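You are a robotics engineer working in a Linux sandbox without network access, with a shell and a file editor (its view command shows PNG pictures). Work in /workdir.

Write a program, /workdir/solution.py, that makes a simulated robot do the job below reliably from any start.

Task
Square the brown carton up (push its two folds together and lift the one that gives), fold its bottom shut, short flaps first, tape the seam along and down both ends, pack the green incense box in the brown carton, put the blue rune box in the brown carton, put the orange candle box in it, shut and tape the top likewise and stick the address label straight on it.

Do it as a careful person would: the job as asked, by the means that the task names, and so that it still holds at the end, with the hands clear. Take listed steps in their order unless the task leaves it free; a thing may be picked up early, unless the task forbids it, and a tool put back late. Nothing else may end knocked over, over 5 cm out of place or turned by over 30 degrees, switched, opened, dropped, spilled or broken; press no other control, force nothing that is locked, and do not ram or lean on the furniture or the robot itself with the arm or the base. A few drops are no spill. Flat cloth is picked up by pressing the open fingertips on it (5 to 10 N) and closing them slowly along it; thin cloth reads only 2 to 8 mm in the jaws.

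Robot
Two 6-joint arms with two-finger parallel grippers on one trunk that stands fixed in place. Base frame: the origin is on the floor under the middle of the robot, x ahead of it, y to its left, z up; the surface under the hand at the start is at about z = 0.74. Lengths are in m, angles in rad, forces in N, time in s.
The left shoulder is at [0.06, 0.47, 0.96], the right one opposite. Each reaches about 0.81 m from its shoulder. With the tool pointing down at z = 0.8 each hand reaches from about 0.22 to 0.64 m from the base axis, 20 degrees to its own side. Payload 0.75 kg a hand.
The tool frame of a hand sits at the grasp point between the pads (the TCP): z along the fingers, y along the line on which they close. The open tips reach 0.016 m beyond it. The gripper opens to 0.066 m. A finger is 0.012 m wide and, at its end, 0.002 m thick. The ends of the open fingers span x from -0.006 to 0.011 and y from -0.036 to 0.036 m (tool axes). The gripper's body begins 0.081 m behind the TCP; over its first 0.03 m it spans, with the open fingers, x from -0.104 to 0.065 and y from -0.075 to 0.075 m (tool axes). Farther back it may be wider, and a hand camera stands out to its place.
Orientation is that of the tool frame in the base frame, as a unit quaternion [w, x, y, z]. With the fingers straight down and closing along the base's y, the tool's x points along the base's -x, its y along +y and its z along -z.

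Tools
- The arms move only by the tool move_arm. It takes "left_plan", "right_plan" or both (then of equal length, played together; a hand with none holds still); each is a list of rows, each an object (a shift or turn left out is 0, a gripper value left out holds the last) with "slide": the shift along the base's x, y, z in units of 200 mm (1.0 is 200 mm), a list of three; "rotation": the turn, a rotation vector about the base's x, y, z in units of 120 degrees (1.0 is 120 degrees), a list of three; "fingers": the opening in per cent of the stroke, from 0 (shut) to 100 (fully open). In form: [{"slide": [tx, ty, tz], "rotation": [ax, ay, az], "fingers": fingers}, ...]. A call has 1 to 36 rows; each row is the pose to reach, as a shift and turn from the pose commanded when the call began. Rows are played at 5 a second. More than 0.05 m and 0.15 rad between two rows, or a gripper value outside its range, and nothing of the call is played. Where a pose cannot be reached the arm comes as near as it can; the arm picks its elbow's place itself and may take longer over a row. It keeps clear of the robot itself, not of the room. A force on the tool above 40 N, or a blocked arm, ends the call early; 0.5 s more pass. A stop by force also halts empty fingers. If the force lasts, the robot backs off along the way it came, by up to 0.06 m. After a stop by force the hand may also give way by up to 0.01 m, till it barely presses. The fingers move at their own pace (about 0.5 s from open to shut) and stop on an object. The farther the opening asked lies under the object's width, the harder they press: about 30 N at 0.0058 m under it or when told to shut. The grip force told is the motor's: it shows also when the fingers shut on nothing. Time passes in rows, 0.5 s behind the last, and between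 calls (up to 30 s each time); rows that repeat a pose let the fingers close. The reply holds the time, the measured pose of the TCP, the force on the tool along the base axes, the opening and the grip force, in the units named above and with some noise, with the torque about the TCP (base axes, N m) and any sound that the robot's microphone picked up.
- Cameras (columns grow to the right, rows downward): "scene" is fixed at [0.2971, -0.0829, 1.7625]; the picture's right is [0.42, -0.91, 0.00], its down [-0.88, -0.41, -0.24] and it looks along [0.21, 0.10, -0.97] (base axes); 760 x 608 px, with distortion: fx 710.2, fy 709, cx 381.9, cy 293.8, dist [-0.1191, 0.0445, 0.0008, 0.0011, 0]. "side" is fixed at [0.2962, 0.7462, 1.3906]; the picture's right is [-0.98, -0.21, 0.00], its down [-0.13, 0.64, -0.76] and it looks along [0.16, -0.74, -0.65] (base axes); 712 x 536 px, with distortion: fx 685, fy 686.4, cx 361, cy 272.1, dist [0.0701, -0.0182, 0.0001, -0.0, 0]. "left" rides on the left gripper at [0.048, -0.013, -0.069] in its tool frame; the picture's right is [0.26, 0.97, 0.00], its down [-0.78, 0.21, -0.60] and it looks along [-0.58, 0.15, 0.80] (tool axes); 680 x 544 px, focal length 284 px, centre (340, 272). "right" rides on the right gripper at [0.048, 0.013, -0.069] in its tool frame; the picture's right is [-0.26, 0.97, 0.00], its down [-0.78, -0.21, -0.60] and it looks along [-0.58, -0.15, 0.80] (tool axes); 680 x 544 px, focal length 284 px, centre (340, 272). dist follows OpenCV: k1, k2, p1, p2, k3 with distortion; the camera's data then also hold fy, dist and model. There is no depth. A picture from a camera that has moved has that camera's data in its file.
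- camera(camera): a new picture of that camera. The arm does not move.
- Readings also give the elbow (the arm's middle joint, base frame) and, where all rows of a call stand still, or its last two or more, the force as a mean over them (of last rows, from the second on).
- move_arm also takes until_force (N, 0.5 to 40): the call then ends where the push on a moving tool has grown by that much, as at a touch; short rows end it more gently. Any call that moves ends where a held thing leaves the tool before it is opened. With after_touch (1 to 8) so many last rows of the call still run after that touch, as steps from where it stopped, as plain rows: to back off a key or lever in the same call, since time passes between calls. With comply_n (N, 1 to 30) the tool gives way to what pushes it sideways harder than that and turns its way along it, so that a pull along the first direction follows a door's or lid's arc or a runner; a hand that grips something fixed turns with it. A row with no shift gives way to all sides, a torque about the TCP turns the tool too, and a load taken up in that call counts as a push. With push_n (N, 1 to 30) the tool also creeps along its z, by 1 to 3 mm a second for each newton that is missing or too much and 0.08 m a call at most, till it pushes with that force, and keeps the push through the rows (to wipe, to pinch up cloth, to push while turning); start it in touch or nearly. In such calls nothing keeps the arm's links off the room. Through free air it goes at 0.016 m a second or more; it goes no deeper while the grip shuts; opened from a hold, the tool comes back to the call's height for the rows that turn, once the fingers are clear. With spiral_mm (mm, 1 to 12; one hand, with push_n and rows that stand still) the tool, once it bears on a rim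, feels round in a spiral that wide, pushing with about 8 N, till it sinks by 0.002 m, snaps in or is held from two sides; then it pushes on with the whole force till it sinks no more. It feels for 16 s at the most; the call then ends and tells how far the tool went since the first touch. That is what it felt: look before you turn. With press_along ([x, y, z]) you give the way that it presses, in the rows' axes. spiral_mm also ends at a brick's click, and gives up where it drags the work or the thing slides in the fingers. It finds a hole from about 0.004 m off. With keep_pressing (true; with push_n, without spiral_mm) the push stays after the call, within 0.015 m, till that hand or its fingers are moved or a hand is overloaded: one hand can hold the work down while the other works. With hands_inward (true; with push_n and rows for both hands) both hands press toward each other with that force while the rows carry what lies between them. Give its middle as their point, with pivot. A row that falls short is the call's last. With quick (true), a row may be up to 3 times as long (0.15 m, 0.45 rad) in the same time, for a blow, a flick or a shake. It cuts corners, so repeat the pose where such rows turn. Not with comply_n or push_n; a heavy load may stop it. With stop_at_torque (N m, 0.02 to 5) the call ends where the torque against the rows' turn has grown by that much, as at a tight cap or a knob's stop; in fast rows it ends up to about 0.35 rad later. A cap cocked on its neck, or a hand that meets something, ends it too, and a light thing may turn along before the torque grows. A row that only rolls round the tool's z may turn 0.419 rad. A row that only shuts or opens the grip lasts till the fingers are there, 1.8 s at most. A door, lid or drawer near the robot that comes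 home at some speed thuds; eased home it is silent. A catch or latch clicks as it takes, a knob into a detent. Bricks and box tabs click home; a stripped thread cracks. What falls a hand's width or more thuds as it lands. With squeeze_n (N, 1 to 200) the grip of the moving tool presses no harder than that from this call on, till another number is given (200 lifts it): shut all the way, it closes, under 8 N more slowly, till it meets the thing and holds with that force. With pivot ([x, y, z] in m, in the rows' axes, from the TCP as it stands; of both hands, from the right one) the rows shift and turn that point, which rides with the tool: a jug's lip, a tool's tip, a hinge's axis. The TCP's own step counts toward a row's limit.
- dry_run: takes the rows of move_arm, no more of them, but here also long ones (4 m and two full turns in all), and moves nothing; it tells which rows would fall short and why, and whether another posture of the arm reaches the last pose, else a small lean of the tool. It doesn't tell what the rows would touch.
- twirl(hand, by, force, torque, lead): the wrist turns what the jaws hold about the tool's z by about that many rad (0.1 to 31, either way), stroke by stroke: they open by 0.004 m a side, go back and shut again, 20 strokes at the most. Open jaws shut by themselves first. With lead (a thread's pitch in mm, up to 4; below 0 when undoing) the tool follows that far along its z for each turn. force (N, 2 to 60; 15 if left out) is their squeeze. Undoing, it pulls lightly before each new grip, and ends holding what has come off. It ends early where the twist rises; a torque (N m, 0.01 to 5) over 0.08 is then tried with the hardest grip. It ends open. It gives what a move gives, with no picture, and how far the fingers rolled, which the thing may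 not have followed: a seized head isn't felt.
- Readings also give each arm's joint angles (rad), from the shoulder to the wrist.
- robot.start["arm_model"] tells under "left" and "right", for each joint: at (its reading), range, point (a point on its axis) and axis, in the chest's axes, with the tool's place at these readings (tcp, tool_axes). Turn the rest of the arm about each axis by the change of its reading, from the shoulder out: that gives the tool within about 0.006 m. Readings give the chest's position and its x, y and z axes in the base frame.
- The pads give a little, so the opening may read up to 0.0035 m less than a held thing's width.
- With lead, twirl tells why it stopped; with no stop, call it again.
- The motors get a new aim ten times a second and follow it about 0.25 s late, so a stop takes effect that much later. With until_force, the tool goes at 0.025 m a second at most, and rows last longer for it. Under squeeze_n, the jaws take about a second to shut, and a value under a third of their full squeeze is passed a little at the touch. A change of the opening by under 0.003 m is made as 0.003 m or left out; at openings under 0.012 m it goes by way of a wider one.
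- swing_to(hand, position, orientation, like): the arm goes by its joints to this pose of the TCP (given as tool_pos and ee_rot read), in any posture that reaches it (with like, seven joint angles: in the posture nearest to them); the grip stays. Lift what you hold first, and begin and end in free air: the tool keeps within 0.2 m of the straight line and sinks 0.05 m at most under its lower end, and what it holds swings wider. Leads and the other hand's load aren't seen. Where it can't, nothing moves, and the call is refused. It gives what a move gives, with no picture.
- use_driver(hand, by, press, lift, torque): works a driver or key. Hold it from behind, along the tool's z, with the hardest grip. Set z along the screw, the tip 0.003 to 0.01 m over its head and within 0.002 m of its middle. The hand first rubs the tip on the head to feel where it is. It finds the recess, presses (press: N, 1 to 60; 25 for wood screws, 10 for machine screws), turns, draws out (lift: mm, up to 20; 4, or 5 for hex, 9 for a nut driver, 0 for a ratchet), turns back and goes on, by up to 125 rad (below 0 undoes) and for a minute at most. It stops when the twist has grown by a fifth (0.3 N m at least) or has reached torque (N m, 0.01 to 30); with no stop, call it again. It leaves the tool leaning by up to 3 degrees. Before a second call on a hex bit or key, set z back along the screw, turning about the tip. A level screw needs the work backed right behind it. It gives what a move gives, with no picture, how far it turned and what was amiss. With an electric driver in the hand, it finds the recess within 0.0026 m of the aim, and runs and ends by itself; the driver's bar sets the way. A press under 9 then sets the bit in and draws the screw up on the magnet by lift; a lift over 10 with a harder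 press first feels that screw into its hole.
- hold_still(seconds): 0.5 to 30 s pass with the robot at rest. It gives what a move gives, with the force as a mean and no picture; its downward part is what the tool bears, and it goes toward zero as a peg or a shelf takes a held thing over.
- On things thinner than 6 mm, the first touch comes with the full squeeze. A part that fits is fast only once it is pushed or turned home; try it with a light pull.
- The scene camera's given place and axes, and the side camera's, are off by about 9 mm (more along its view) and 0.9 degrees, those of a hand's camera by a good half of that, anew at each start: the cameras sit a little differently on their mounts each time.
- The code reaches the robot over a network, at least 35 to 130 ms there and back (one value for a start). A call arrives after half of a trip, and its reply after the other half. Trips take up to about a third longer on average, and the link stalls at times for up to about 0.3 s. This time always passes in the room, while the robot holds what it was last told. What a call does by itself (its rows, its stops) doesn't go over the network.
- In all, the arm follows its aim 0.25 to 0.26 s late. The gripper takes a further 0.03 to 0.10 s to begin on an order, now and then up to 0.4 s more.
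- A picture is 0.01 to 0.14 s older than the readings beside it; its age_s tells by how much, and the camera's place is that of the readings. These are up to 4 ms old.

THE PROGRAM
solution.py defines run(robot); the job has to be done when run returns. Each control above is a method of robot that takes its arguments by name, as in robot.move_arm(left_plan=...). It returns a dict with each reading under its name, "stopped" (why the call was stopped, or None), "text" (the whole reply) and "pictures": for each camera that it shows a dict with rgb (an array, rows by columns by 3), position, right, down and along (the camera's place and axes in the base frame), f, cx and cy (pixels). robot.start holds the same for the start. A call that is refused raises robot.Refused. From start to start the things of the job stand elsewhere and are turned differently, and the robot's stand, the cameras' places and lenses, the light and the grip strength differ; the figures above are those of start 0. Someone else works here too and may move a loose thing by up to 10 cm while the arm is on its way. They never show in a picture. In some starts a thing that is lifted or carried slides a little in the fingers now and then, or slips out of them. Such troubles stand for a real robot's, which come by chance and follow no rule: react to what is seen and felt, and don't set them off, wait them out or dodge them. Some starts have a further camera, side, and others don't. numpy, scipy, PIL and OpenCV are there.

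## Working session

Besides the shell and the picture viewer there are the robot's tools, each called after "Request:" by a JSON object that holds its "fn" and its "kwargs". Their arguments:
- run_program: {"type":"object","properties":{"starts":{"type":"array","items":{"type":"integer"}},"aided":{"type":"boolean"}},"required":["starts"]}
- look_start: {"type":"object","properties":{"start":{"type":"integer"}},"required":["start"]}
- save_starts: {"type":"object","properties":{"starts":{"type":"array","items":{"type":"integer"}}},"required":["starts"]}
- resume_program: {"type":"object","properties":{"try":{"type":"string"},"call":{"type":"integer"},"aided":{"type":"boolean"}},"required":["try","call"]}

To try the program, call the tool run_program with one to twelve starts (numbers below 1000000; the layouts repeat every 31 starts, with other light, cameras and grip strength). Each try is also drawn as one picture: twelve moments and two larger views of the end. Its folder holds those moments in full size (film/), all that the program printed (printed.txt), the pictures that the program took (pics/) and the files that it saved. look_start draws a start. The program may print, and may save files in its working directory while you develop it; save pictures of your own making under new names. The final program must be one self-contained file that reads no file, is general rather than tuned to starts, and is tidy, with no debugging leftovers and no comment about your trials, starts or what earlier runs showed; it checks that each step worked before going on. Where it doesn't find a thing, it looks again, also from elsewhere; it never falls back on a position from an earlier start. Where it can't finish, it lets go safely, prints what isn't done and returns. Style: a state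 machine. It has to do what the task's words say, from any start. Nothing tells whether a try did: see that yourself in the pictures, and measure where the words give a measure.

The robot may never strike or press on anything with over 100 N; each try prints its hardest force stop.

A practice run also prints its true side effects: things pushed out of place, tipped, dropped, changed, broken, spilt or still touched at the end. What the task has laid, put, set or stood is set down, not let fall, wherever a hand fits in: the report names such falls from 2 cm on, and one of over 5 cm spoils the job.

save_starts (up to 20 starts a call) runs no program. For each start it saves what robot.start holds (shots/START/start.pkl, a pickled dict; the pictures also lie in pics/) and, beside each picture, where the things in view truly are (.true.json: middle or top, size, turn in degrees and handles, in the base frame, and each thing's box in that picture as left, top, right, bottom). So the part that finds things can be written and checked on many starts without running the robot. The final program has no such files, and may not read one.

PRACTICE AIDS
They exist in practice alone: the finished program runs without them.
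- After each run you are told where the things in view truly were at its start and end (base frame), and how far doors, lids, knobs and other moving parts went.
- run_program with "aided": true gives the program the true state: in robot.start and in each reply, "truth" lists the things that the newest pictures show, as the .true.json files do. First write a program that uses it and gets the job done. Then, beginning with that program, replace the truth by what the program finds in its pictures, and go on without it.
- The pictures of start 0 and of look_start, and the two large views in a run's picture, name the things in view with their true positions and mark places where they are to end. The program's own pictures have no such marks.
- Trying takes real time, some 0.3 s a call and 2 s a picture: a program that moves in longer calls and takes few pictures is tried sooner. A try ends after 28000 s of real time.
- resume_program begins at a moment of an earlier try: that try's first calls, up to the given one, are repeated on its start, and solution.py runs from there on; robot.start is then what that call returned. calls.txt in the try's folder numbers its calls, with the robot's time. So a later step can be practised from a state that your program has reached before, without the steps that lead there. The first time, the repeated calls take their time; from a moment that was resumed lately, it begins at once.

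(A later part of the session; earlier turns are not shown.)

```bash
cd /workdir; cat p/g_carton.py
```

```text
# ------------------------------------------------------------------ handling the carton

DRIFTS = (0.06, 0.1)            # the carton may be slid this far to the right while it is squared
FLAT_MIDDLE = Pose(-X * WIDTH / 2)


def squaring(arm, ground, slide, level=0.0, begun=0.0):
    """One hand's steps to square the flat carton, in stages. The left holds its fold down, the right lifts the other.

    The walls are taken well past square, as they spring back. The level is that of the table for this hand.
    """
    table = ground.moved(Z * (TABLE + level))

    def at(skew, force=0.0, ease_off=0.0):
        swing, rock = rad(min(skew, 88)), rad(max(skew - 88, 0))
        drift = -X * (slide * (1 - math.cos(swing)) + ease_off)
        right = vec(-LENGTH / 2 - WIDTH * math.cos(swing), 0, WIDTH * math.sin(swing))
        left = vec(LENGTH * (math.cos(rock) - 0.5), 0, LENGTH * math.sin(rock))
        push = unit(left - right) * force * (skew > begun - 8)
        if arm.side < 0:
            lean = np.interp(skew, (100, 135), (18, 30))
            return touch(table, right + drift + Z * (0.0028 + ease_off * 0.3), aim(0, lean), FORE_CORNER, push)
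        lean, down = np.interp(skew, (35, 88), (16, 46)), np.interp(skew, (10, 40, 80, 85), (3, 1.5, 1.5, 0))
        return touch(table, left + drift + Z * 0.0125 * math.sin(rad(lean)), aim(180, lean), FORE_CORNER,
                     -push * (1, 1, min(1, rock * 10)) - Z * down)

    def closing(*skews):
        return [at(skew, np.interp(skew, (2, 3, 6, 7.5, 24, 35, 50, 80, 130, 135), (8, 9, 13.5, 15, 15, 8, 4, 2, 2, 5)))
                for skew in np.r_[skews]]

    out, first, last = ground.R @ X * arm.side, at(2), at(88, 0, 0.012)
    easing = [at(skew, np.interp(skew, (88, 105, 133, 135), (0, 0.5, 0.5, 3)), np.interp(skew, (88, 105), (0.012, 0)))
              for skew in np.r_[135:88:-2]]
    return {"beside": [first.moved(out * 0.01 + Z * 0.035), first.moved(out * 0.009)], "touch": [first],
            "press": closing(2, 3), "break": closing(slice(4, 7), slice(7.5, 25, 1.5), slice(26, 37, 2)),
            "swing": closing(slice(38, 135, 2), 135, 135) + easing,
            "leave": [last, last.moved(out * 0.02 + Z * 0.015), last.moved(out * 0.035 + Z * 0.07)]}


def hinge(name, angle):
    """A flap's frame on the carton's top: x along its crease, y out of its outer face, z to its free edge."""
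    turn, half = {"near": (0, WIDTH), "left": (-90, LENGTH), "far": (180, WIDTH), "right": (90, LENGTH)}[name]
    return Pose(R=Rz(rad(turn))) @ Pose((0, (half + BOARD) / 2, HINGE[name] - HEIGHT / 2), Rx(rad(angle)))


def on_flap(top, name, angle, axes, force=0.0, along=0.0, up=0.058, face=1, at=TIP):
    """The step that presses a fingertip on the outer face (1) or the inner one (-1) of a flap at that angle."""
    flap = hinge(name, angle)
    return touch(top, flap @ vec(along, face * BOARD / 2, up), axes, at, -flap.R[:, 1] * face * force)


def inward(arm):
    """The heading, on the carton, from an arm's side to its middle."""
    return 90 + 90 * arm.side


class CartonWork(Cell):
    """Squaring the carton, turning it about and folding its flaps."""

    def __init__(self, robot):
        super().__init__(robot)
        self.fold_bias = 0.0            # how much higher than usual the right hand takes its fold

    @property
    def footing(self):
        """The pose on the floor under the carton's middle."""
        return flat_pose(*self.carton.middle.p[:2], self.carton.ground.yaw)

    def merit_at(self, ground, plan, *arguments):
        """How well a plan would go with the carton at that place."""
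        kept = self.carton.ground
        self.carton.put(ground)
        worth = merit(plan, *arguments)
        self.carton.put(kept)
        return worth

    def station(self, aside=0.0):
        """Where the carton stands for folding and packing."""
        return flat_pose(max(0.42, self.edge + 0.09), aside, rad(90))

    def depth(self):
        """How far ahead the middle of the lying carton should be."""
        return min(0.465, self.leaflet.ground.p[0] - 0.145) if self.leaflet in self.things else 0.465

    def tilted(self, footing, angle, lift=0.0):
        """The carton's middle when it is rolled about its length by an angle, its lowest edge so far over the table."""
        height = HALF_WIDTH * abs(math.sin(angle)) + self.carton.foot * math.cos(angle)
        return footing @ Pose(Z * (TABLE + height + lift), Rx(angle))

    def rolling(self, start, end, angles, lift):
        """Frames of the carton's middle as it is lifted a little, taken to another footing and angle and set down."""
        middle = [self.tilted(start.toward(end, t), np.interp(t, (0, 1), angles), lift) for t in np.linspace(0, 1, 9)]
        return [self.tilted(start, angles[0])] + middle + [self.tilted(end, angles[1])]

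    # -------------------------------------------------------------- flat

    def flat_room(self, grounds):
        """How far the flat carton's outline stays from everything else at these places."""
        rim = Solid(FLAT_MIDDLE.moved(Z * (TABLE + 0.005)), (LENGTH + WIDTH + BOARD, 2 * ON_FLAPS, 0))
        points = np.vstack([ground @ rim.pose @ rim.edges(0.02)[0] for ground in grounds])
        return min(solid.distance(points).min() for solid in self.surroundings(self.carton))

    def squaring_ways(self, drift):
        def make(arm):
            stages = squaring(arm, self.carton.ground, drift)
            return [step for steps in stages.values() for step in steps[:-1:8] + steps[-1:]]

        return self.plan_both(make, [()], moving=[self.carton])

    def squaring_merit(self, ground, drift):
        """How well the carton can be squared from there, and then stood up."""
        return min(self.merit_at(ground, self.squaring_ways, drift), (self.flat_room([ground]) + 0.008) / 0.015,
                   self.merit_at(ground @ Pose(-X * drift), self.standing_ways), (ground.p[0] - self.edge) / 0.06)

    def berth(self):
        """A better place to square the carton than where it lies, if there is one and it is needed; else None."""
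        def place(ahead, aside, turn):
            return flat_pose(self.depth() + ahead, aside, rad(90 + turn))

        ground = self.carton.ground
        here = max(self.squaring_merit(ground, drift) for drift in DRIFTS) if abs(wrap(ground.yaw - rad(90))) < rad(13) else -1
        if here > 0.6:
            return None
        options = around((0, -0.02, 0.02, -0.04), np.r_[-0.025:0.1:0.012], (0, 8, -8), DRIFTS)
        best, worth = best_of(options, lambda *option: self.squaring_merit(place(*option[:3]), option[3]),
                              strays((0, 0.05, 0, DRIFTS[0]), (4, 1.5, 0.015, 1)))
        return None if here > max(0, worth - 0.3) else place(*best[:3])

    def line_up(self, end):
        """Slide the flat carton to another place under two fingertips."""
        carton = self.carton
        start, finish = carton.ground @ FLAT_MIDDLE, end @ FLAT_MIDDLE

        def slide(ahead, aside):
            return [start.toward(finish, t).moved(vec(ahead, aside, 0) * math.sin(math.pi * t)) for t in np.linspace(0, 1, 9)]

        middles = slide(*max(around((0, -0.025, 0.025, -0.05), (0, -0.025, 0.025)), key=lambda bulge: min(
            self.flat_room([middle @ FLAT_MIDDLE.inv() for middle in slide(*bulge)[2:]]), 0.008) - 0.05 * norm(bulge)))

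        def make(arm, heading, lean):
            points = [middle @ vec(arm.side * 0.09, 0, TABLE + 0.012) for middle in middles]
            steps = [touch(Pose(), point, aim(heading * arm.side, lean), REAR_CORNER,
                           -Z * 7 + (point - before) / max(norm(point - before), 0.002) * 2.5)
                     for before, point in zip(points[:1] + points, points + points[-1:])]
            return [steps[0].moved(Z * 0.03), steps[0].moved(0)] + steps + [steps[-1].moved(0), steps[-1].moved(Z * 0.03)]

        ways = self.plan_both(make, around((-60, -80, -40), (20, 30, 10)), touching=[carton])
        self.approach(ways, 0)
        self.confirm(carton)
        self.follow({arm: way.steps[1:] for arm, way in ways.items()}, 0.008)
        carton.put(end)
        self.watch()

    def square(self):
        """Push the folds together. Taken too low the right one does not give, taken too high the finger slips over it."""
        carton, left, right = self.carton, self.left, self.right
        drift = max(DRIFTS, key=partial(self.squaring_merit, carton.ground))
        self.approach(self.squaring_ways(drift), 0)
        self.confirm(carton)
        beside = {arm: squaring(arm, carton.ground, drift)["beside"][-1] for arm in self.arms}
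        levels = self.feel(beside, TABLE, REAR_CORNER)
        levels[right] += self.fold_bias
        stages = {arm: squaring(arm, carton.ground, drift, levels[arm], carton.skew) for arm in self.arms}

        def stage(name, pace):
            """Tells how much farther apart than meant the fingertips then are."""
            self.follow({arm: stages[arm][name] for arm in self.arms}, pace)
            return norm(left.pose @ FORE_CORNER - right.pose @ FORE_CORNER) - norm(left.aim @ FORE_CORNER - right.aim @ FORE_CORNER)

        self.follow({arm: stages[arm]["beside"][1:] for arm in self.arms})
        self.settle(right, within=0.0006)
        stage("touch", 0.003)
        gap = stage("press", 0.01)
        if gap > -0.012:
            gap = stage("break", 0.01)
        if abs(gap) > 0.012:
            self.fold_bias += math.copysign(0.0013, gap)
            if gap > 0:
                self.follow({arm: [Step(step.pose, step.force * 0.6, step.at).moved(0) for step in stages[arm]["break"][::-4]]
                             for arm in self.arms}, 0.01)
            self.follow({arm: stages[arm]["beside"][:1] for arm in self.arms}, 0.01)
            raise Trouble("the carton has stayed flat")
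        carton.put(carton.ground @ Pose(-X * (drift + 0.005)))
        stage("swing", 0.01)
        stage("leave", 0.01)
        self.watch(skew=(80, 30))

    # -------------------------------------------------------------- turning

    def standing_ways(self):
        def make(arm, lean, across):
            frames = self.rolling(self.footing, self.station(), (-math.pi / 2, 0), 0.01)
            name, splay = arm.hand, np.interp(range(len(frames)), (1, 5), (0, -22))
            steps = [Step(frame @ Pose(Z * HEIGHT / 2) @ hinge(name, angle) @ Pose(R=Rz(rad(90 * arm.side)))
                          @ Pose((0, across, 0.055), aim(90, lean, 180)), Z * 0.4) for frame, angle in zip(frames, splay)]
            return [steps[0].backed(0.046)] + steps + [steps[-1].backed(0.045)]

        return self.plan_both(make, around((25, 15, 35, 45), (-0.015, 0, 0.015)), strays((25, -0.015), (0.004, 1)),
                              moving=[self.carton], opening=0.04)

    def stand(self):
        """Take the lying carton by the short flaps of its open end and stand it with that end up."""
        carton = self.carton
        paths = self.come_to(carton, self.standing_ways(), 0.04)
        self.follow({arm: steps[1:2] for arm, steps in paths.items()}, 0.015)
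        self.grip(self.arms, 0)
        if min(arm.width for arm in self.arms) < 0.001:
            raise Trouble("a hand has missed its flap")
        carton.stand()
        carton.put(self.station())
        carton.expect(skew=(90, 0))
        self.follow({arm: steps[2:-2] for arm, steps in paths.items()}, 0.012)
        self.settle(*self.arms)
        self.follow({arm: steps[-2:-1] for arm, steps in paths.items()}, 0.003)
        self.grip(self.arms, STROKE)
        self.follow({arm: steps[-1:] for arm, steps in paths.items()})
        self.watch(skew=(89, 4), left=(-5, 12), right=(-5, 12), near=(0, 4), far=(0, 4))

    def swept_room(self, footings):
        """How far the foot of the standing carton stays from everything else at these places."""
        rim = Solid(Z * (TABLE + 0.005), (2 * HALF_LENGTH, 2 * HALF_WIDTH, 0))
        points = np.vstack([footing @ rim.pose @ rim.edges(0.02)[0] for footing in footings])
        return min(solid.distance(points).min() for solid in self.surroundings(self.carton))

    def turning_ways(self, end):
        """Ways to slide the standing carton to a footing with two opposite corners caught between the open fingers."""
        def footings():
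            return [self.footing.toward(end, t) for t in np.linspace(0, 1, 7)]

        def make(arm, swivel, lean):
            corner, heading = vec(HALF_LENGTH, -HALF_WIDTH, 0) * arm.side, inward(arm) - 45
            point = corner + Rz(rad(heading - swivel)) @ X * STROKE / 2 + Z * (TABLE + self.carton.foot + 0.02)
            steps = [touch(footing, point, aim(heading + swivel, lean), FORE_CORNER, -unit(corner) * 2.5)
                     for footing in footings()]
            return ([steps[0].backed(0.04), steps[0].backed(0.004)] + steps
                    + [steps[-1], steps[-1].backed(0.004), steps[-1].backed(0.04)])

        if self.swept_room(footings()[2:]) < min(0.004, self.swept_room([self.footing])):
            raise Trouble("there is no room to turn the carton")
        return self.plan_both(make, around((0, 12, -12, 22, -22), (45, 35, 55, 27)), strays((0, 45), (0.003, 0.002)),
                              moving=[self.carton], opening=STROKE)

    def handle(self, paths):
        """Close in on the carton with both open hands and move it."""
        self.follow({arm: steps[1:3] for arm, steps in paths.items()}, 0.006)
        self.follow({arm: steps[3:] for arm, steps in paths.items()}, 0.008)

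    def turn(self, end):
        paths = self.come_to(self.carton, self.turning_ways(end), STROKE)
        self.carton.put(end)
        self.handle(paths)
        self.watch()

    def place_for(self, plan, options, place, cost):
        """None if the plan goes well where the carton stands, else the best place to turn it to first."""
        def value(*option):
            worth = self.merit_at(place(*option), plan)
            return min(worth, merit(self.turning_ways, place(*option)) + 0.3) if worth > 0 else worth

        here = merit(plan)
        if here > 0.6:
            return None
        best, worth = best_of(options, value, cost)
        return None if here > max(0, worth - 0.3) else place(*best)

    def tipping_ways(self, end):
        """Ways to lay the carton down, clamped by its end walls between the open fingertips, which stand nearly square to them."""
        def make(arm, azimuth, slant):
            axes = Rx(-rad(azimuth)) @ aim(inward(arm), 90 - slant)
            point = vec(arm.side * HALF_LENGTH, 0.03, min(0.01, 0.038 - 0.0345 * math.sin(rad(azimuth))))
            frames = self.rolling(self.footing, end, (0, math.pi / 2), 0.012)
            steps = [touch(frame, point, axes, FORE_CORNER, -X * arm.side * 7) for frame in frames]
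            first, last = frames[0].R @ X * arm.side, frames[-1].R @ X * arm.side
            return [steps[0].moved(first * 0.016), steps[0].moved(0)] + steps + [steps[-1].moved(0), steps[-1].moved(last * 0.016)]

        return self.plan_both(make, around((50, 65, 35, 80, 20), (12, 15, 8)), strays((50, 12), (0.002, 0.005)),
                              moving=[self.carton], opening=STROKE)

    def tipping_end(self):
        """The best place to lay the carton down from where it stands."""
        def place(ahead, aside):
            return flat_pose(self.depth() + ahead, aside, rad(90))

        best, _ = best_of(around((0, -0.02), (0, -0.025, 0.025, -0.05, 0.05, -0.075)),
                              lambda *option: merit(self.tipping_ways, place(*option)), strays(0, (8, 2)))
        return place(*best)

    def tipping_place(self):
        def plan():
            if abs(wrap(self.carton.ground.yaw - rad(90))) > rad(15):
                raise Trouble("the carton is turned the wrong way for tipping")
            return self.tipping_ways(self.tipping_end())

        return self.place_for(plan, around((0, -0.03, 0.03, -0.06)), self.station, strays(0, [2]))

    def tip_over(self):
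        """Lay the carton down with its taped end away from the robot."""
        carton, end = self.carton, self.tipping_end()
        paths = self.come_to(carton, self.tipping_ways(end), STROKE)
        carton.bottom_shut, carton.taped = True, False
        carton.lay()
        carton.put(end)
        carton.expect(**{name: (0, 0) for name in carton.FLAPS})
        self.handle(paths)
        self.watch(**{name: (0, 6) for name in carton.FLAPS})

    # -------------------------------------------------------------- flaps

    def sweep(self, make, options, cost=None):
        """Work on the flaps with the closed fingertips of both hands."""
        paths = self.come_to(self.carton, self.plan_both(make, options, cost, moving=[self.carton]), 0)
        self.follow({arm: steps[1:] for arm, steps in paths.items()}, 0.01)

    def spread(self, names):
        """Bend two flaps, one for each hand, so far outwards that they stay out of the way."""
        carton = self.carton

        def make(arm, turn, lean):
            name = names[self.arms.index(arm)]
            start, axes = carton.flap(name), aim(inward(arm) + turn * arm.side, lean)
            steps = [on_flap(carton.top, name, angle, axes, np.interp(start - angle, (-4, 6, 62), (0, 1.5, 3.5)), face=-1)
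                     for angle in np.linspace(start + 22, -90, 10)]
            steps += [on_flap(carton.top, name, angle, axes, face=-1) for angle in (-75, -55, -35)]
            return [steps[0].moved(Z * 0.04)] + steps + [steps[-1].moved(Z * 0.05)]

        leans = (40, 30, 50) if "near" in names else (5, 15, 0)
        self.sweep(make, around((0, 20, -20, 40), leans), strays((0, leans[0]), (0.002, 0.004)))
        self.watch(**{name: (-43, 15) for name in names})

    def fold_short_flaps(self):
        """Press both short flaps in, well past level, as they spring back.

        A carton without a bottom shears if the fingers slide on its flaps, so there their ends lie flat on these.
        """
        carton = self.carton
        flattest, turns = (45, (0, 15, -15, 30)) if carton.bottom_shut else (90, (0, -6, 6))

        def make(arm, turn):
            def at(angle, force=0.0):
                lean = np.interp(angle, (0, 45, 80, 105, 130), (flattest, 45, 45, 38, 26))
                axes = aim(inward(arm) + carton.skew - 90 + turn * arm.side, lean)
                corner = FORE_CORNER + (REAR_CORNER - FORE_CORNER) * np.interp(angle, (30, 60), (0, 1))
                step = on_flap(carton.top, arm.hand, angle, axes, force, up=0.055, at=corner)
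                return Step(step.pose, step.force - Z * min(force, np.interp(angle, (30, 60), (2, 0))), corner)

            start = carton.flap(arm.hand)
            steps = [at(angle, np.interp(angle - start, (0, 10, 45), (0, 2.5, 7)))
                     for angle in np.linspace(start - 18, 124, 14)]
            return steps + [at(angle) for angle in (120, 100, 80, 60)] + [at(60).moved(Z * 0.04)]

        self.sweep(make, around(turns), strays(0, [0.004]))
        self.watch(left=(73, 25), right=(73, 25))

    def fold_long_flaps(self):
        """Bring the near flap over the short ones while the left hand holds these down, then press both well in."""
        carton, left, right = self.carton, self.left, self.right
        begun = carton.flap("near")

        def pinch(angle, lean, down=0.0):
            flap = carton.top @ hinge("near", angle)
            pose = flap @ Pose((-0.085, 0, 0.05), aim(0, lean))
            return Step(pose, -Z * down, pose.inv() @ flap @ (-X * 0.06))

        def pinching(lean):
            return ([pinch(begun, lean).backed(0.055)] + [pinch(angle, lean) for angle in (begun, 0, 35, 65, 38)]
                    + [pinch(38, lean).backed(0.06)])

        def holding(turn, tilt):
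            def at(x, y, z, lean, force=0.0):
                step = touch(carton.top, vec(x, y, z), Rx(-rad(tilt)) @ aim(180 + turn, lean, 90), TIP + Y * 0.0345)
                return Step(step.pose, -Z * force)

            return [at(-0.055, -0.008, 0.085, 28), at(-0.055, -0.008, 0.03, 25), at(-0.053, -0.008, -0.01, 22, 2),
                    at(-0.051, -0.016, 0.03, 22), at(-0.03, -0.022, 0.07, 24), at(0.02, -0.03, 0.13, 30)]

        def pressing(name, start, heading, lean):
            along = -0.025 if name == "near" else -0.02
            steps = [on_flap(carton.top, name, angle, aim(heading, lean), np.interp(angle - start, (-5, 5, 90), (0, 1, 4)), along)
                     for angle in np.linspace(start - 22, 106, 11)]
            return steps + [on_flap(carton.top, name, angle, aim(heading, lean), 0, along) for angle in (100, 75, 50, 28)]

        pin = self.plan(right, pinching, around((60, 50, 70, 40)), strays(60, [0.004]), moving=[carton], opening=0.04)
        hold = self.plan(left, holding, around((0, 6, 12), (0, 4, 8)), strays(0, (0.005, 0.006)), moving=[carton], opening=STROKE)
        self.approach({right: pin}, 0.04)
        self.approach({left: hold}, STROKE)
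        self.confirm(carton)
        lean, holds = pin.option[0], holding(*hold.option)
        self.follow({right: [pinch(begun, lean)]}, 0.015)
        self.grip([right], 0)
        if right.width < 0.001:
            raise Trouble("the right hand has missed the near flap")
        self.follow({right: [pinch(angle, lean, 4) for angle in ramp(begun, min(begun, 0) * 0.2, 12)]})
        self.follow({left: holds[1:2]})
        self.settle(left)
        self.follow({left: holds[2:3]}, 0.007)
        self.follow({right: [pinch(angle, lean, 5) for angle in ramp(0, 50, 6)]})
        self.follow({left: holds[3:]}, 0.012)
        self.follow({right: [pinch(angle, lean, 5) for angle in (55, 60, 65)]})
        carton.expect(near=(65, 0), left=(85, 0), right=(85, 0))

        far = self.plan(left, partial(pressing, "far", carton.flap("far")), around((175, 190, 160), (48, 38, 58)),
                        strays((175, 48), (0.003, 0.004)), moving=[carton], other=right.balls())
        self.approach({left: far}, 0)
        self.follow({left: far.steps[1:11]}, 0.007)
        self.follow({right: [pinch(angle, lean, 2) for angle in (55, 45, 38)]})
        self.grip([right], 0.02)
        self.follow({right: [pinch(38, lean).backed(0.07)]})
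        carton.expect(near=(38, 0), far=(100, 0))

        near = self.plan(right, partial(pressing, "near", 35), around((-25, -10, -40), (50, 40, 60)),
                         strays((-25, 50), (0.003, 0.004)), moving=[carton], other=left.balls())
        self.travel(right, near.postures[0], 0)
        self.follow({right: near.steps[1:11]}, 0.007)
        self.follow({left: far.steps[11:], right: near.steps[11:]}, 0.008)
        self.watch(near=(50, 20), far=(50, 20), left=(78, 0), right=(78, 0))
```

```bash
cd /workdir; cat p/j_job.py p/z_dbg.py; cat v/tt.py v/x.py; cat res.sh mk.sh t24.py
```

```text
# ------------------------------------------------------------------ the job

class State(Enum):
    SURVEY = "find the things"
    LINE_UP = "line the flat carton up"
    SQUARE = "square the carton"
    STAND = "stand the carton up"
    TURN = "turn the carton"
    SHORT_FLAPS = "fold the short flaps"
    LONG_FLAPS = "fold the long flaps"
    TAKE_GUN = "take the tape gun"
    TAPE = "tape the seam"
    PUT_GUN = "put the tape gun back"
    INSPECT_TAPE = "inspect the tape"
    TIP_OVER = "tip the carton over"
    SPREAD = "spread the top flaps"
    PICK = "pick a box up"
    STOW = "put a box into the carton"
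    PEEL = "take the label"
    STICK = "stick the label on"
    INSPECT_LABEL = "inspect the label"
    RECOVER = "let go and look again"
    DONE = "done"


class Job(PackWork):
    """The state machine. Each state acts and looks at the outcome; what is seen decides on the next state."""

    PATIENCE = 10       # visits to any one state

    def __init__(self, robot):
        super().__init__(robot)
        self.surveyed = self.tape_laid = self.labelled = False
        self.goal = None                # the place that the carton is to be taken to
        self.guises = []                # the carton before and after the step that went wrong
        self.dropped = []               # boxes that have slipped from the fingers
        self.strips, self.visits = 0, Counter()

    # -------------------------------------------------------------- transitions

    @property
    def holder(self):
        return next((arm for arm in self.arms if arm.thing), None)

    @property
    def unpacked(self):
        return [box for box in self.boxes if box not in self.carton.contents]

    def unspread(self):
        """Two opposite flaps that are still in the way of packing, if any."""
        pairs = (("far", "near"), ("left", "right"))
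        return next((names for names in pairs if max(map(self.carton.flap, names)) > -25), None)

    def off_station(self):
        """The station if the carton stands too far from it; else None."""
        shift, turn = self.footing.gap(self.station())
        return None if shift < 0.03 and turn < rad(9) else self.station()

    def by_way_of(self, place, state):
        """That state, unless the carton has to be taken to a place first."""
        self.goal = place
        return state if place is None else State.LINE_UP if self.carton.lying else State.TURN

    def due(self):
        """The state that comes next, by what is known of the things."""
        carton, held = self.carton, self.holder and self.holder.thing
        if not self.surveyed:
            return State.SURVEY
        if held is self.gun:
            return State.PUT_GUN if self.tape_laid or carton.taped else State.TAPE
        if held:
            return State.STICK if held is self.label else State.STOW
        if self.gun_home:
            return State.TAKE_GUN
        if self.tape_laid:
            return State.INSPECT_TAPE
        if carton.lying and carton.skew < 65:
            return self.by_way_of(self.berth() if carton.skew < 20 else None, State.SQUARE)
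        if carton.lying:
            return State.STAND
        if carton.bottom_shut and self.unpacked:
            return self.by_way_of(self.off_station(), State.SPREAD if self.unspread() else State.PICK)
        if not carton.taped:
            if min(carton.flap("left"), carton.flap("right")) < 58:
                return self.by_way_of(self.off_station(), State.SHORT_FLAPS)
            if min(carton.flap("near"), carton.flap("far")) < 35:
                return self.by_way_of(self.off_station(), State.LONG_FLAPS)
            return self.by_way_of(self.taping_place(), State.TAKE_GUN)
        if not carton.bottom_shut:
            return self.by_way_of(self.tipping_place(), State.TIP_OVER)
        if self.label_laid:
            return State.INSPECT_LABEL
        return State.DONE if self.labelled else self.by_way_of(self.labelling_place(), State.PEEL)

    # -------------------------------------------------------------- actions

    def do(self, state):
        actions = {
            State.SURVEY: self.begin,
            State.LINE_UP: lambda: self.line_up(self.goal),
            State.SQUARE: self.square,
            State.STAND: self.stand,
            State.TURN: lambda: self.turn(self.goal),
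            State.SHORT_FLAPS: self.fold_short_flaps,
            State.LONG_FLAPS: self.fold_long_flaps,
            State.TAKE_GUN: self.take_gun,
            State.TAPE: self.seal,
            State.PUT_GUN: self.put_gun_back,
            State.INSPECT_TAPE: self.inspect_tape,
            State.TIP_OVER: self.tip_over,
            State.SPREAD: lambda: self.spread(self.unspread()),
            State.PICK: lambda: self.pick(self.unpacked[0]),
            State.STOW: lambda: self.stow(self.holder),
            State.PEEL: self.peel,
            State.STICK: self.stick,
            State.INSPECT_LABEL: self.inspect_label,
            State.RECOVER: self.recover,
        }
        actions[state]()

    def begin(self):
        for arm in self.arms:
            self.swing(arm, arm.q - vec(0, 0.03, 0, 0, 0, 0))
        self.rest()
        self.survey()
        self.surveyed = True

    def seal(self):
        """Lay a strip. After three flawed ones, or with the seam out of reach, the gun goes back for a fresh start."""
        try:
            sound = self.tape()
        except NoWay:
            self.tape_laid = True
            raise
        self.strips += 1
        self.tape_laid = sound or self.strips % 3 == 0

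    def inspect_tape(self):
        self.carton.taped, self.tape_laid = self.seam_is_taped(), False

    def inspect_label(self):
        self.labelled, self.label_laid = self.label_is_on(), False

    def recover(self):
        """Let go of what is not being carried, draw back, and look what has become of things."""
        for arm in self.arms:
            if arm.thing and arm.thing is not self.label and arm.width < 0.005:
                self.dropped += [arm.thing] * (arm.thing in self.boxes)
                arm.carry(None)
            if not arm.thing and (arm.width > 0.001 or self.label_laid):
                self.grip([arm], min(STROKE, arm.width + 0.02))
            self.withdraw(arm)
        if self.surveyed:
            self.reread(self.guises)
        while self.dropped:
            self.retrieve(self.dropped[0])
            self.dropped.pop(0)

    def wind_up(self):
        """Put back what is still held, take the hands clear and say what is not done."""
        carton = self.carton
        for action in (self.put_gun_back if self.right.thing is self.gun else
                       lambda: self.holder and self.put_down(self.holder), self.rest):
            try:
                action()
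            except Trouble as trouble:
                print(f"Trouble as I wound up: {trouble}")
        done = {"square the carton": carton.skew > 65, "shut and tape its bottom": carton.bottom_shut or carton.taped,
                **{f"pack the {box.name}": box in carton.contents for box in self.boxes},
                "shut and tape its top": carton.bottom_shut and carton.taped, "stick the label on": self.labelled,
                "put the tape gun back": not self.gun_home}
        undone = [step for step, is_done in done.items() if not is_done]
        print("Not done: " + "; ".join(undone) if undone else "The job is done.")

    def run(self):
        state = self.due()
        while state is not State.DONE and self.visits[state] < self.PATIENCE:
            self.visits[state] += 1
            before = self.carton.guise
            try:
                self.do(state)
                before = self.carton.guise
                state = self.due()
            except (Trouble, ValueError) as trouble:
                print(f"Trouble as I tried to {state.value}: {trouble}")
                if state is not State.RECOVER:
                    self.guises = [self.carton.guise, before]
                state = State.RECOVER
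        self.wind_up()


def run(robot):
    Job(robot).run()


# ---- debugging aids (development builds only)
import base64, io, pickle, time, traceback, zlib
np.set_printoptions(precision=4, suppress=True, linewidth=170)
_LOG = open('log.txt', 'w')
def log(*a): print(*a, file=_LOG); _LOG.flush()
REC, TRUTH, LIVE, CALL0, RESUME, OPT = [], {}, set(), [0], None, {'stop': None, 'side': False, 'hook': None}
def ncall(): return CALL0[0] + len(REC)
def _see(r):
    if 'truth' in r:
        LIVE.clear()
        for t in r['truth']: TRUTH[t['name']] = t; LIVE.add(t['name']); SEEN[t['name']] = ncall()
SEEN = {}
_call = Body.call
def _dcall(self, name, **kw):
    try: r = _call(self, name, **kw)
    except Trouble as e: REC.append((name, None, {})); log('  #%d' % ncall(), e); raise
    REC.append((name, kw.get('camera'), {k: v for k, v in r.items() if k not in ('pictures', 'text')}))
    _see(r)
    if r.get('stopped'): log('  #%d STOP' % ncall(), r['stopped'][:150])
    for k in r:
        if ('reach' in k or 'hear' in k) and r[k] and str(r[k]).replace('rip', '').replace('snap', '').strip(', '): log('  #%d' % ncall(), k, r[k])
    return r
Body.call = _dcall
def tground(t, turn=0): return flat_pose(t['centre'][0], t['centre'][1], rad(t['yaw'] + turn))
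def mm(v): return '(' + ','.join('%.0f' % (x * 1e3) for x in v) + ')'
def true_carton(since=0):
    T = {n: t for n, t in TRUTH.items() if n.startswith('brown carton') and 'inside' not in n}; W = ['left', 'right', 'front', 'back']
    live = [n for n in T if SEEN[n] >= ncall() - since or n in LIVE]
    if len(live) < 3: return None
    walls = sorted([n for n in T if n.endswith('wall')], key=lambda n: -SEEN[n])
    th = 90 if not walls else 180 - T[walls[0]]['now'] if 'back' in walls[0] else T[walls[0]]['now']
    c, pts, fl = Carton(), {}, {}
    for end, s in (('bottom', 1), ('top', -1)):
        fl[end] = [T.get(f'brown carton {w} {end} flap', {'now': 0})['now'] for w in W]; c.form.value[:] = [th] + fl[end]; S = c.shape()
        for i, w in enumerate(W):
            pts['brown carton' if w == 'front' else f'brown carton {w} wall'] = S[i].pose.p; pts[f'brown carton {w} {end} flap'] = S[4 + i].pose.p * (1, 1, s)
    a, d = np.array([pts[n] for n in live]), np.array([T[n]['centre'] for n in live])
    R = Rotation.align_vectors(d - d.mean(0), a - a.mean(0))[0].as_matrix()
    return Pose(d.mean(0) - R @ a.mean(0), R) @ Pose(-X * WIDTH / 2 * math.cos(rad(th))), th, fl
def report(j, since=3):
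    c = j.carton; s = f"M {mm(c.middle.p)} h{deg(c.ground.yaw):.0f} " + ' '.join('%.0f' % v for v in c.form.value); t = true_carton(since)
    if t:
        P, th, fl = t; tilt = deg(math.acos(min(1, np.abs(P.R[2]).max()))); f = fl['top' if c.bottom_shut else 'bottom']; o = fl['bottom' if c.bottom_shut else 'top']
        if c.bottom_shut: f = [f[0], f[1], f[3], f[2]]
        s += f" | T d{mm(c.middle.p - P.p)} dh{deg(wrap(c.ground.yaw - P.yaw)):.1f} tilt{tilt:.0f} {th:.0f} " + ' '.join('%.0f' % v for v in f) + ' / ' + ' '.join('%.0f' % v for v in o)
    return s
def st(a): return f"{a.hand[0]} tip{mm(a.pose @ TIP)} err{mm(a.pose @ TIP - a.aim @ TIP)} w{a.width * 1e3:.1f}"
def _wrap(cls, name, after):
    f = getattr(cls, name)
    def g(self, *a, **k):
        r = f(self, *a, **k); after(self, r, *a, **k); return r
    setattr(cls, name, g)
SHARES = []
_wrap(Cell, 'track', lambda j, r, th, *a, **k: SHARES.append(r))
_wrap(Cell, 'confirm', lambda j, r, th, *a: NOTES.append('cf%.2f' % SHARES[-1]))
_wrap(Cell, 'watch', lambda j, r, **k: NOTES.append('w%.2f' % SHARES[-1]))
_wrap(Body, 'feel', lambda j, r, *a: NOTES.append('feel' + mm(r.values())))
_agree = agreement
def agreement(*a):
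    r = _agree(*a); AG[:] = [r]; return r
AG = [0]
def gun_error(j):
    t, c = TRUTH.get('red tape gun'), true_carton(3)
    if j.right.thing is not j.gun or 'red tape gun' not in LIVE or not c: return ''
    M = j.carton.middle.inv() @ j.right.pose @ j.right.grasp; P = c[0].inv()
    if j.carton.bottom_shut: P = Pose(R=Rx(math.pi)) @ P
    dc, dh = M @ vec(-0.141, 0.05, 0) - P @ vec(*t['centre']), M @ vec(-0.235, 0.032, 0) - P @ vec(*t['handles'][0]); return mm(dc + (dc - dh) * 1.5)
_wrap(TapeWork, 'regrasp', lambda j, r, a, *k: NOTES.append('rg%.2f/%.0f' % (AG[0], deg(lg(a.grasp.R @ Rx(math.pi))[1])) + gun_error(j)))
_wrap(TapeWork, 'tape_shows', lambda j, r, *a: NOTES.append(''.join('?' if x != x else '#' if x > TAPE_SHOWS else '.' for x in r)))
_wrap(TapeWork, 'tape', lambda j, r: NOTES.append('OK' if r else 'FLAWED'))
NOTES = []
def rel(j, name, pose):
    t, c = TRUTH.get(name), true_carton(3)
    if not t or not c or name not in LIVE: return name[:5] + '?'
    P = c[0] @ Pose(R=Rx(math.pi)); return f"{name[:5]}{mm(P.inv() @ vec(*t['centre']))}{wrap(t['yaw'] - deg(P.yaw), 90):.0f}"
_wrap(PackWork, 'stow', lambda j, r, a: NOTES.append('tr%.2f ' % SHARES[-1] + ' '.join(rel(j, b.name, None) for b in list(j.carton.contents)[-1:])))
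_wrap(PackWork, 'label_is_on', lambda j, r: NOTES.append(f"{r} tr{SHARES[-1]:.2f} " + rel(j, 'address label', None) + ' M%.1f' % deg(wrap(j.label.pose.yaw - j.carton.ground.yaw, math.pi))))
_wrap(PackWork, 'stick', lambda j, r: NOTES.append(f"tr{SHARES[-1]:.2f} {j.label_hold}"))
_wrap(TapeWork, 'take', lambda j, r, a, *k: NOTES.append('w%.1f' % (a.width * 1e3)))
_wrap(TapeWork, 'put_gun_back', lambda j, r: NOTES.append('tr%.2f' % SHARES[-1]))
class _P(pickle.Pickler):
    def persistent_id(s, o):
        if o is s.robot: return 'robot'
        if isinstance(o, type) and globals().get(o.__name__) is o and o.__module__ == Pose.__module__: return o.__name__
class _U(pickle.Unpickler):
    def persistent_load(s, n): return s.robot if n == 'robot' else globals()[n]
def checkpoint(j, name):
    with open('ck_%04d_%s.pkl' % (ncall(), name), 'wb') as f: p = _P(f, 4); p.robot = j.robot; p.dump((ncall(), {k: v for k, v in j.__dict__.items() if not callable(v)}, TRUTH, SEEN))
_do = Job.do
class Halt(BaseException): pass
def _ddo(self, state):
    if OPT['stop'] and OPT['stop'](self, state): checkpoint(self, state.name); raise Halt
    checkpoint(self, state.name); n = ncall(); NOTES.clear()
    try: _do(self, state)
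    except Trouble as e:
        tb = traceback.extract_tb(e.__traceback__); log(f'{n} {state.name} TROUBLE #{ncall()} {e}', [f.name for f in tb[1:] if f.name not in ('g', 'do', '<lambda>')][-3:], *NOTES, 'last%.2f' % (SHARES or [0])[-1], report(self)); raise
    log(f'{n} {state.name}', *NOTES, report(self))
Job.do = _ddo
def side(j):
    try: j.call('camera', camera='side')
    except Trouble: j.call('camera', camera='scene')
def restore(robot):
    u = _U(io.BytesIO(zlib.decompress(base64.b64decode(RESUME)))); u.robot = robot; n, d, T, S = u.load(); CALL0[0] = n; TRUTH.update(T); SEEN.update(S)
    class Blank:
        start = None
    j = Job.__new__(Job); keep = Body.__init__; Body.__init__ = lambda s, r: None; Job.__init__(j, robot); Body.__init__ = keep; j.__dict__.update(d)
    for old, new in zip([j.gun, j.feeder, j.leaflet] + j.boxes, [make_gun(), make_feeder(), make_leaflet()] + [make_box(n) for n in BOXES]): old.parts = new.parts
    return j
def run(robot):
    _see(robot.start); j = restore(robot) if RESUME else Job(robot)
    try: (OPT['hook'] or Job.run)(j)
    except Halt: pass
    except Exception: log(traceback.format_exc())
    finally: checkpoint(j, 'END'); pickle.dump(({k: v for k, v in robot.start.items() if k not in ('pictures', 'text')}, REC), open('rec.pkl', 'wb')); log('calls', ncall(), 'cpu %.0f' % time.process_time())
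import sys as _sys
_fo = Body.follow
def _dfo(j, paths, *a, **k):
    h = len(j.heard); _fo(j, paths, *a, **k); f = _sys._getframe(1)
    if f.f_code.co_name not in ('stage', 'tape') or j.right.thing is not j.gun or f.f_locals.get('name') in ('poise',): return
    a = j.right; U = j.carton.top.inv(); g = TRUTH.get('red tape gun'); cw = TRUTH['brown carton']; M = a.pose @ a.grasp
    dc, dh = U.R @ (vec(*g['centre']) - M @ vec(-0.141, 0.05, 0)), U.R @ (vec(*g['handles'][0]) - M @ vec(-0.235, 0.032, 0))
    log('   ', f.f_locals.get('name', 'L' + mm(U.R @ (j.left.pose.p - j.left.aim.p))), f"car{mm(U @ true_carton(0)[0].p) if true_carton(0) else ''}{cw['yaw']:.0f} w{a.width * 1e3:.1f} read{mm((U @ M).p)} off{mm(dc + (dc - dh) * 1.5)}", j.heard[h:])
Body.follow = _dfo
_wrap(TapeWork, 'taping_ways', lambda j, r, g: TW.__setitem__(0, [w.option for w in r.values()]))
TW = [0]
_wrap(TapeWork, 'tape', lambda j, r: log(TW))
OPT['stop']=lambda j,s: j.visits[State.RECOVER]>4 or j.visits[s]>{State.TURN:8,State.PICK:5,State.STOW:5,State.TAPE:6}.get(s,4)
#!/bin/bash
# res.sh RUN CALL [python lines]: build a solution that goes on from a checkpoint
f=$(ls runs/$1*/ck_$(printf %04d $2)_*.pkl | head -1); echo $f
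python3 -c "
import sys,zlib,base64; print('RESUME =',repr(base64.b64encode(zlib.compress(open('$f','rb').read())).decode()))" > v/res.py
shift; shift; for l in "$@"; do if [ -f "$l" ]; then cat "$l"; else echo "$l"; fi; done >> v/res.py
./mk.sh v/res.py
#!/bin/bash
cat p/[a-y]_*.py p/z_dbg.py "$@" > solution.py; python3 -m py_compile solution.py
exec(open('/workdir/ck.py').read())
import sys
run,a,b=sys.argv[1],int(sys.argv[2]),int(sys.argv[3])
j=load(run,a); d=glob.glob(f'/workdir/runs/{run}*')[0]; start,rec=pickle.load(open(d+'/rec.pkl','rb')); base=min(int(os.path.basename(f)[3:7]) for f in glob.glob(d+'/ck_*.pkl'))
U=j.carton.top.inv()
for i in range(a,b):
    name,cam,r=rec[i-base]; s=''
    if 'left_tool_pos' in r:
        for x in j.arms: x.take(r); s+=f" {x.hand[0]} {(U@(x.pose@TIP)*1e3).round()} F{np.round(r[x.hand+'_wrist_force'])}"
    T={t['name']:t for t in r.get('truth',[])}
    print(i+1,name,cam or '',s,[(n[13:],round(t['now'])) for n,t in T.items() if 'now' in t and ('wall' in n or 'bottom' in n)][:5], np.round(T['brown carton']['centre'],3) if 'brown carton' in T else '')
```

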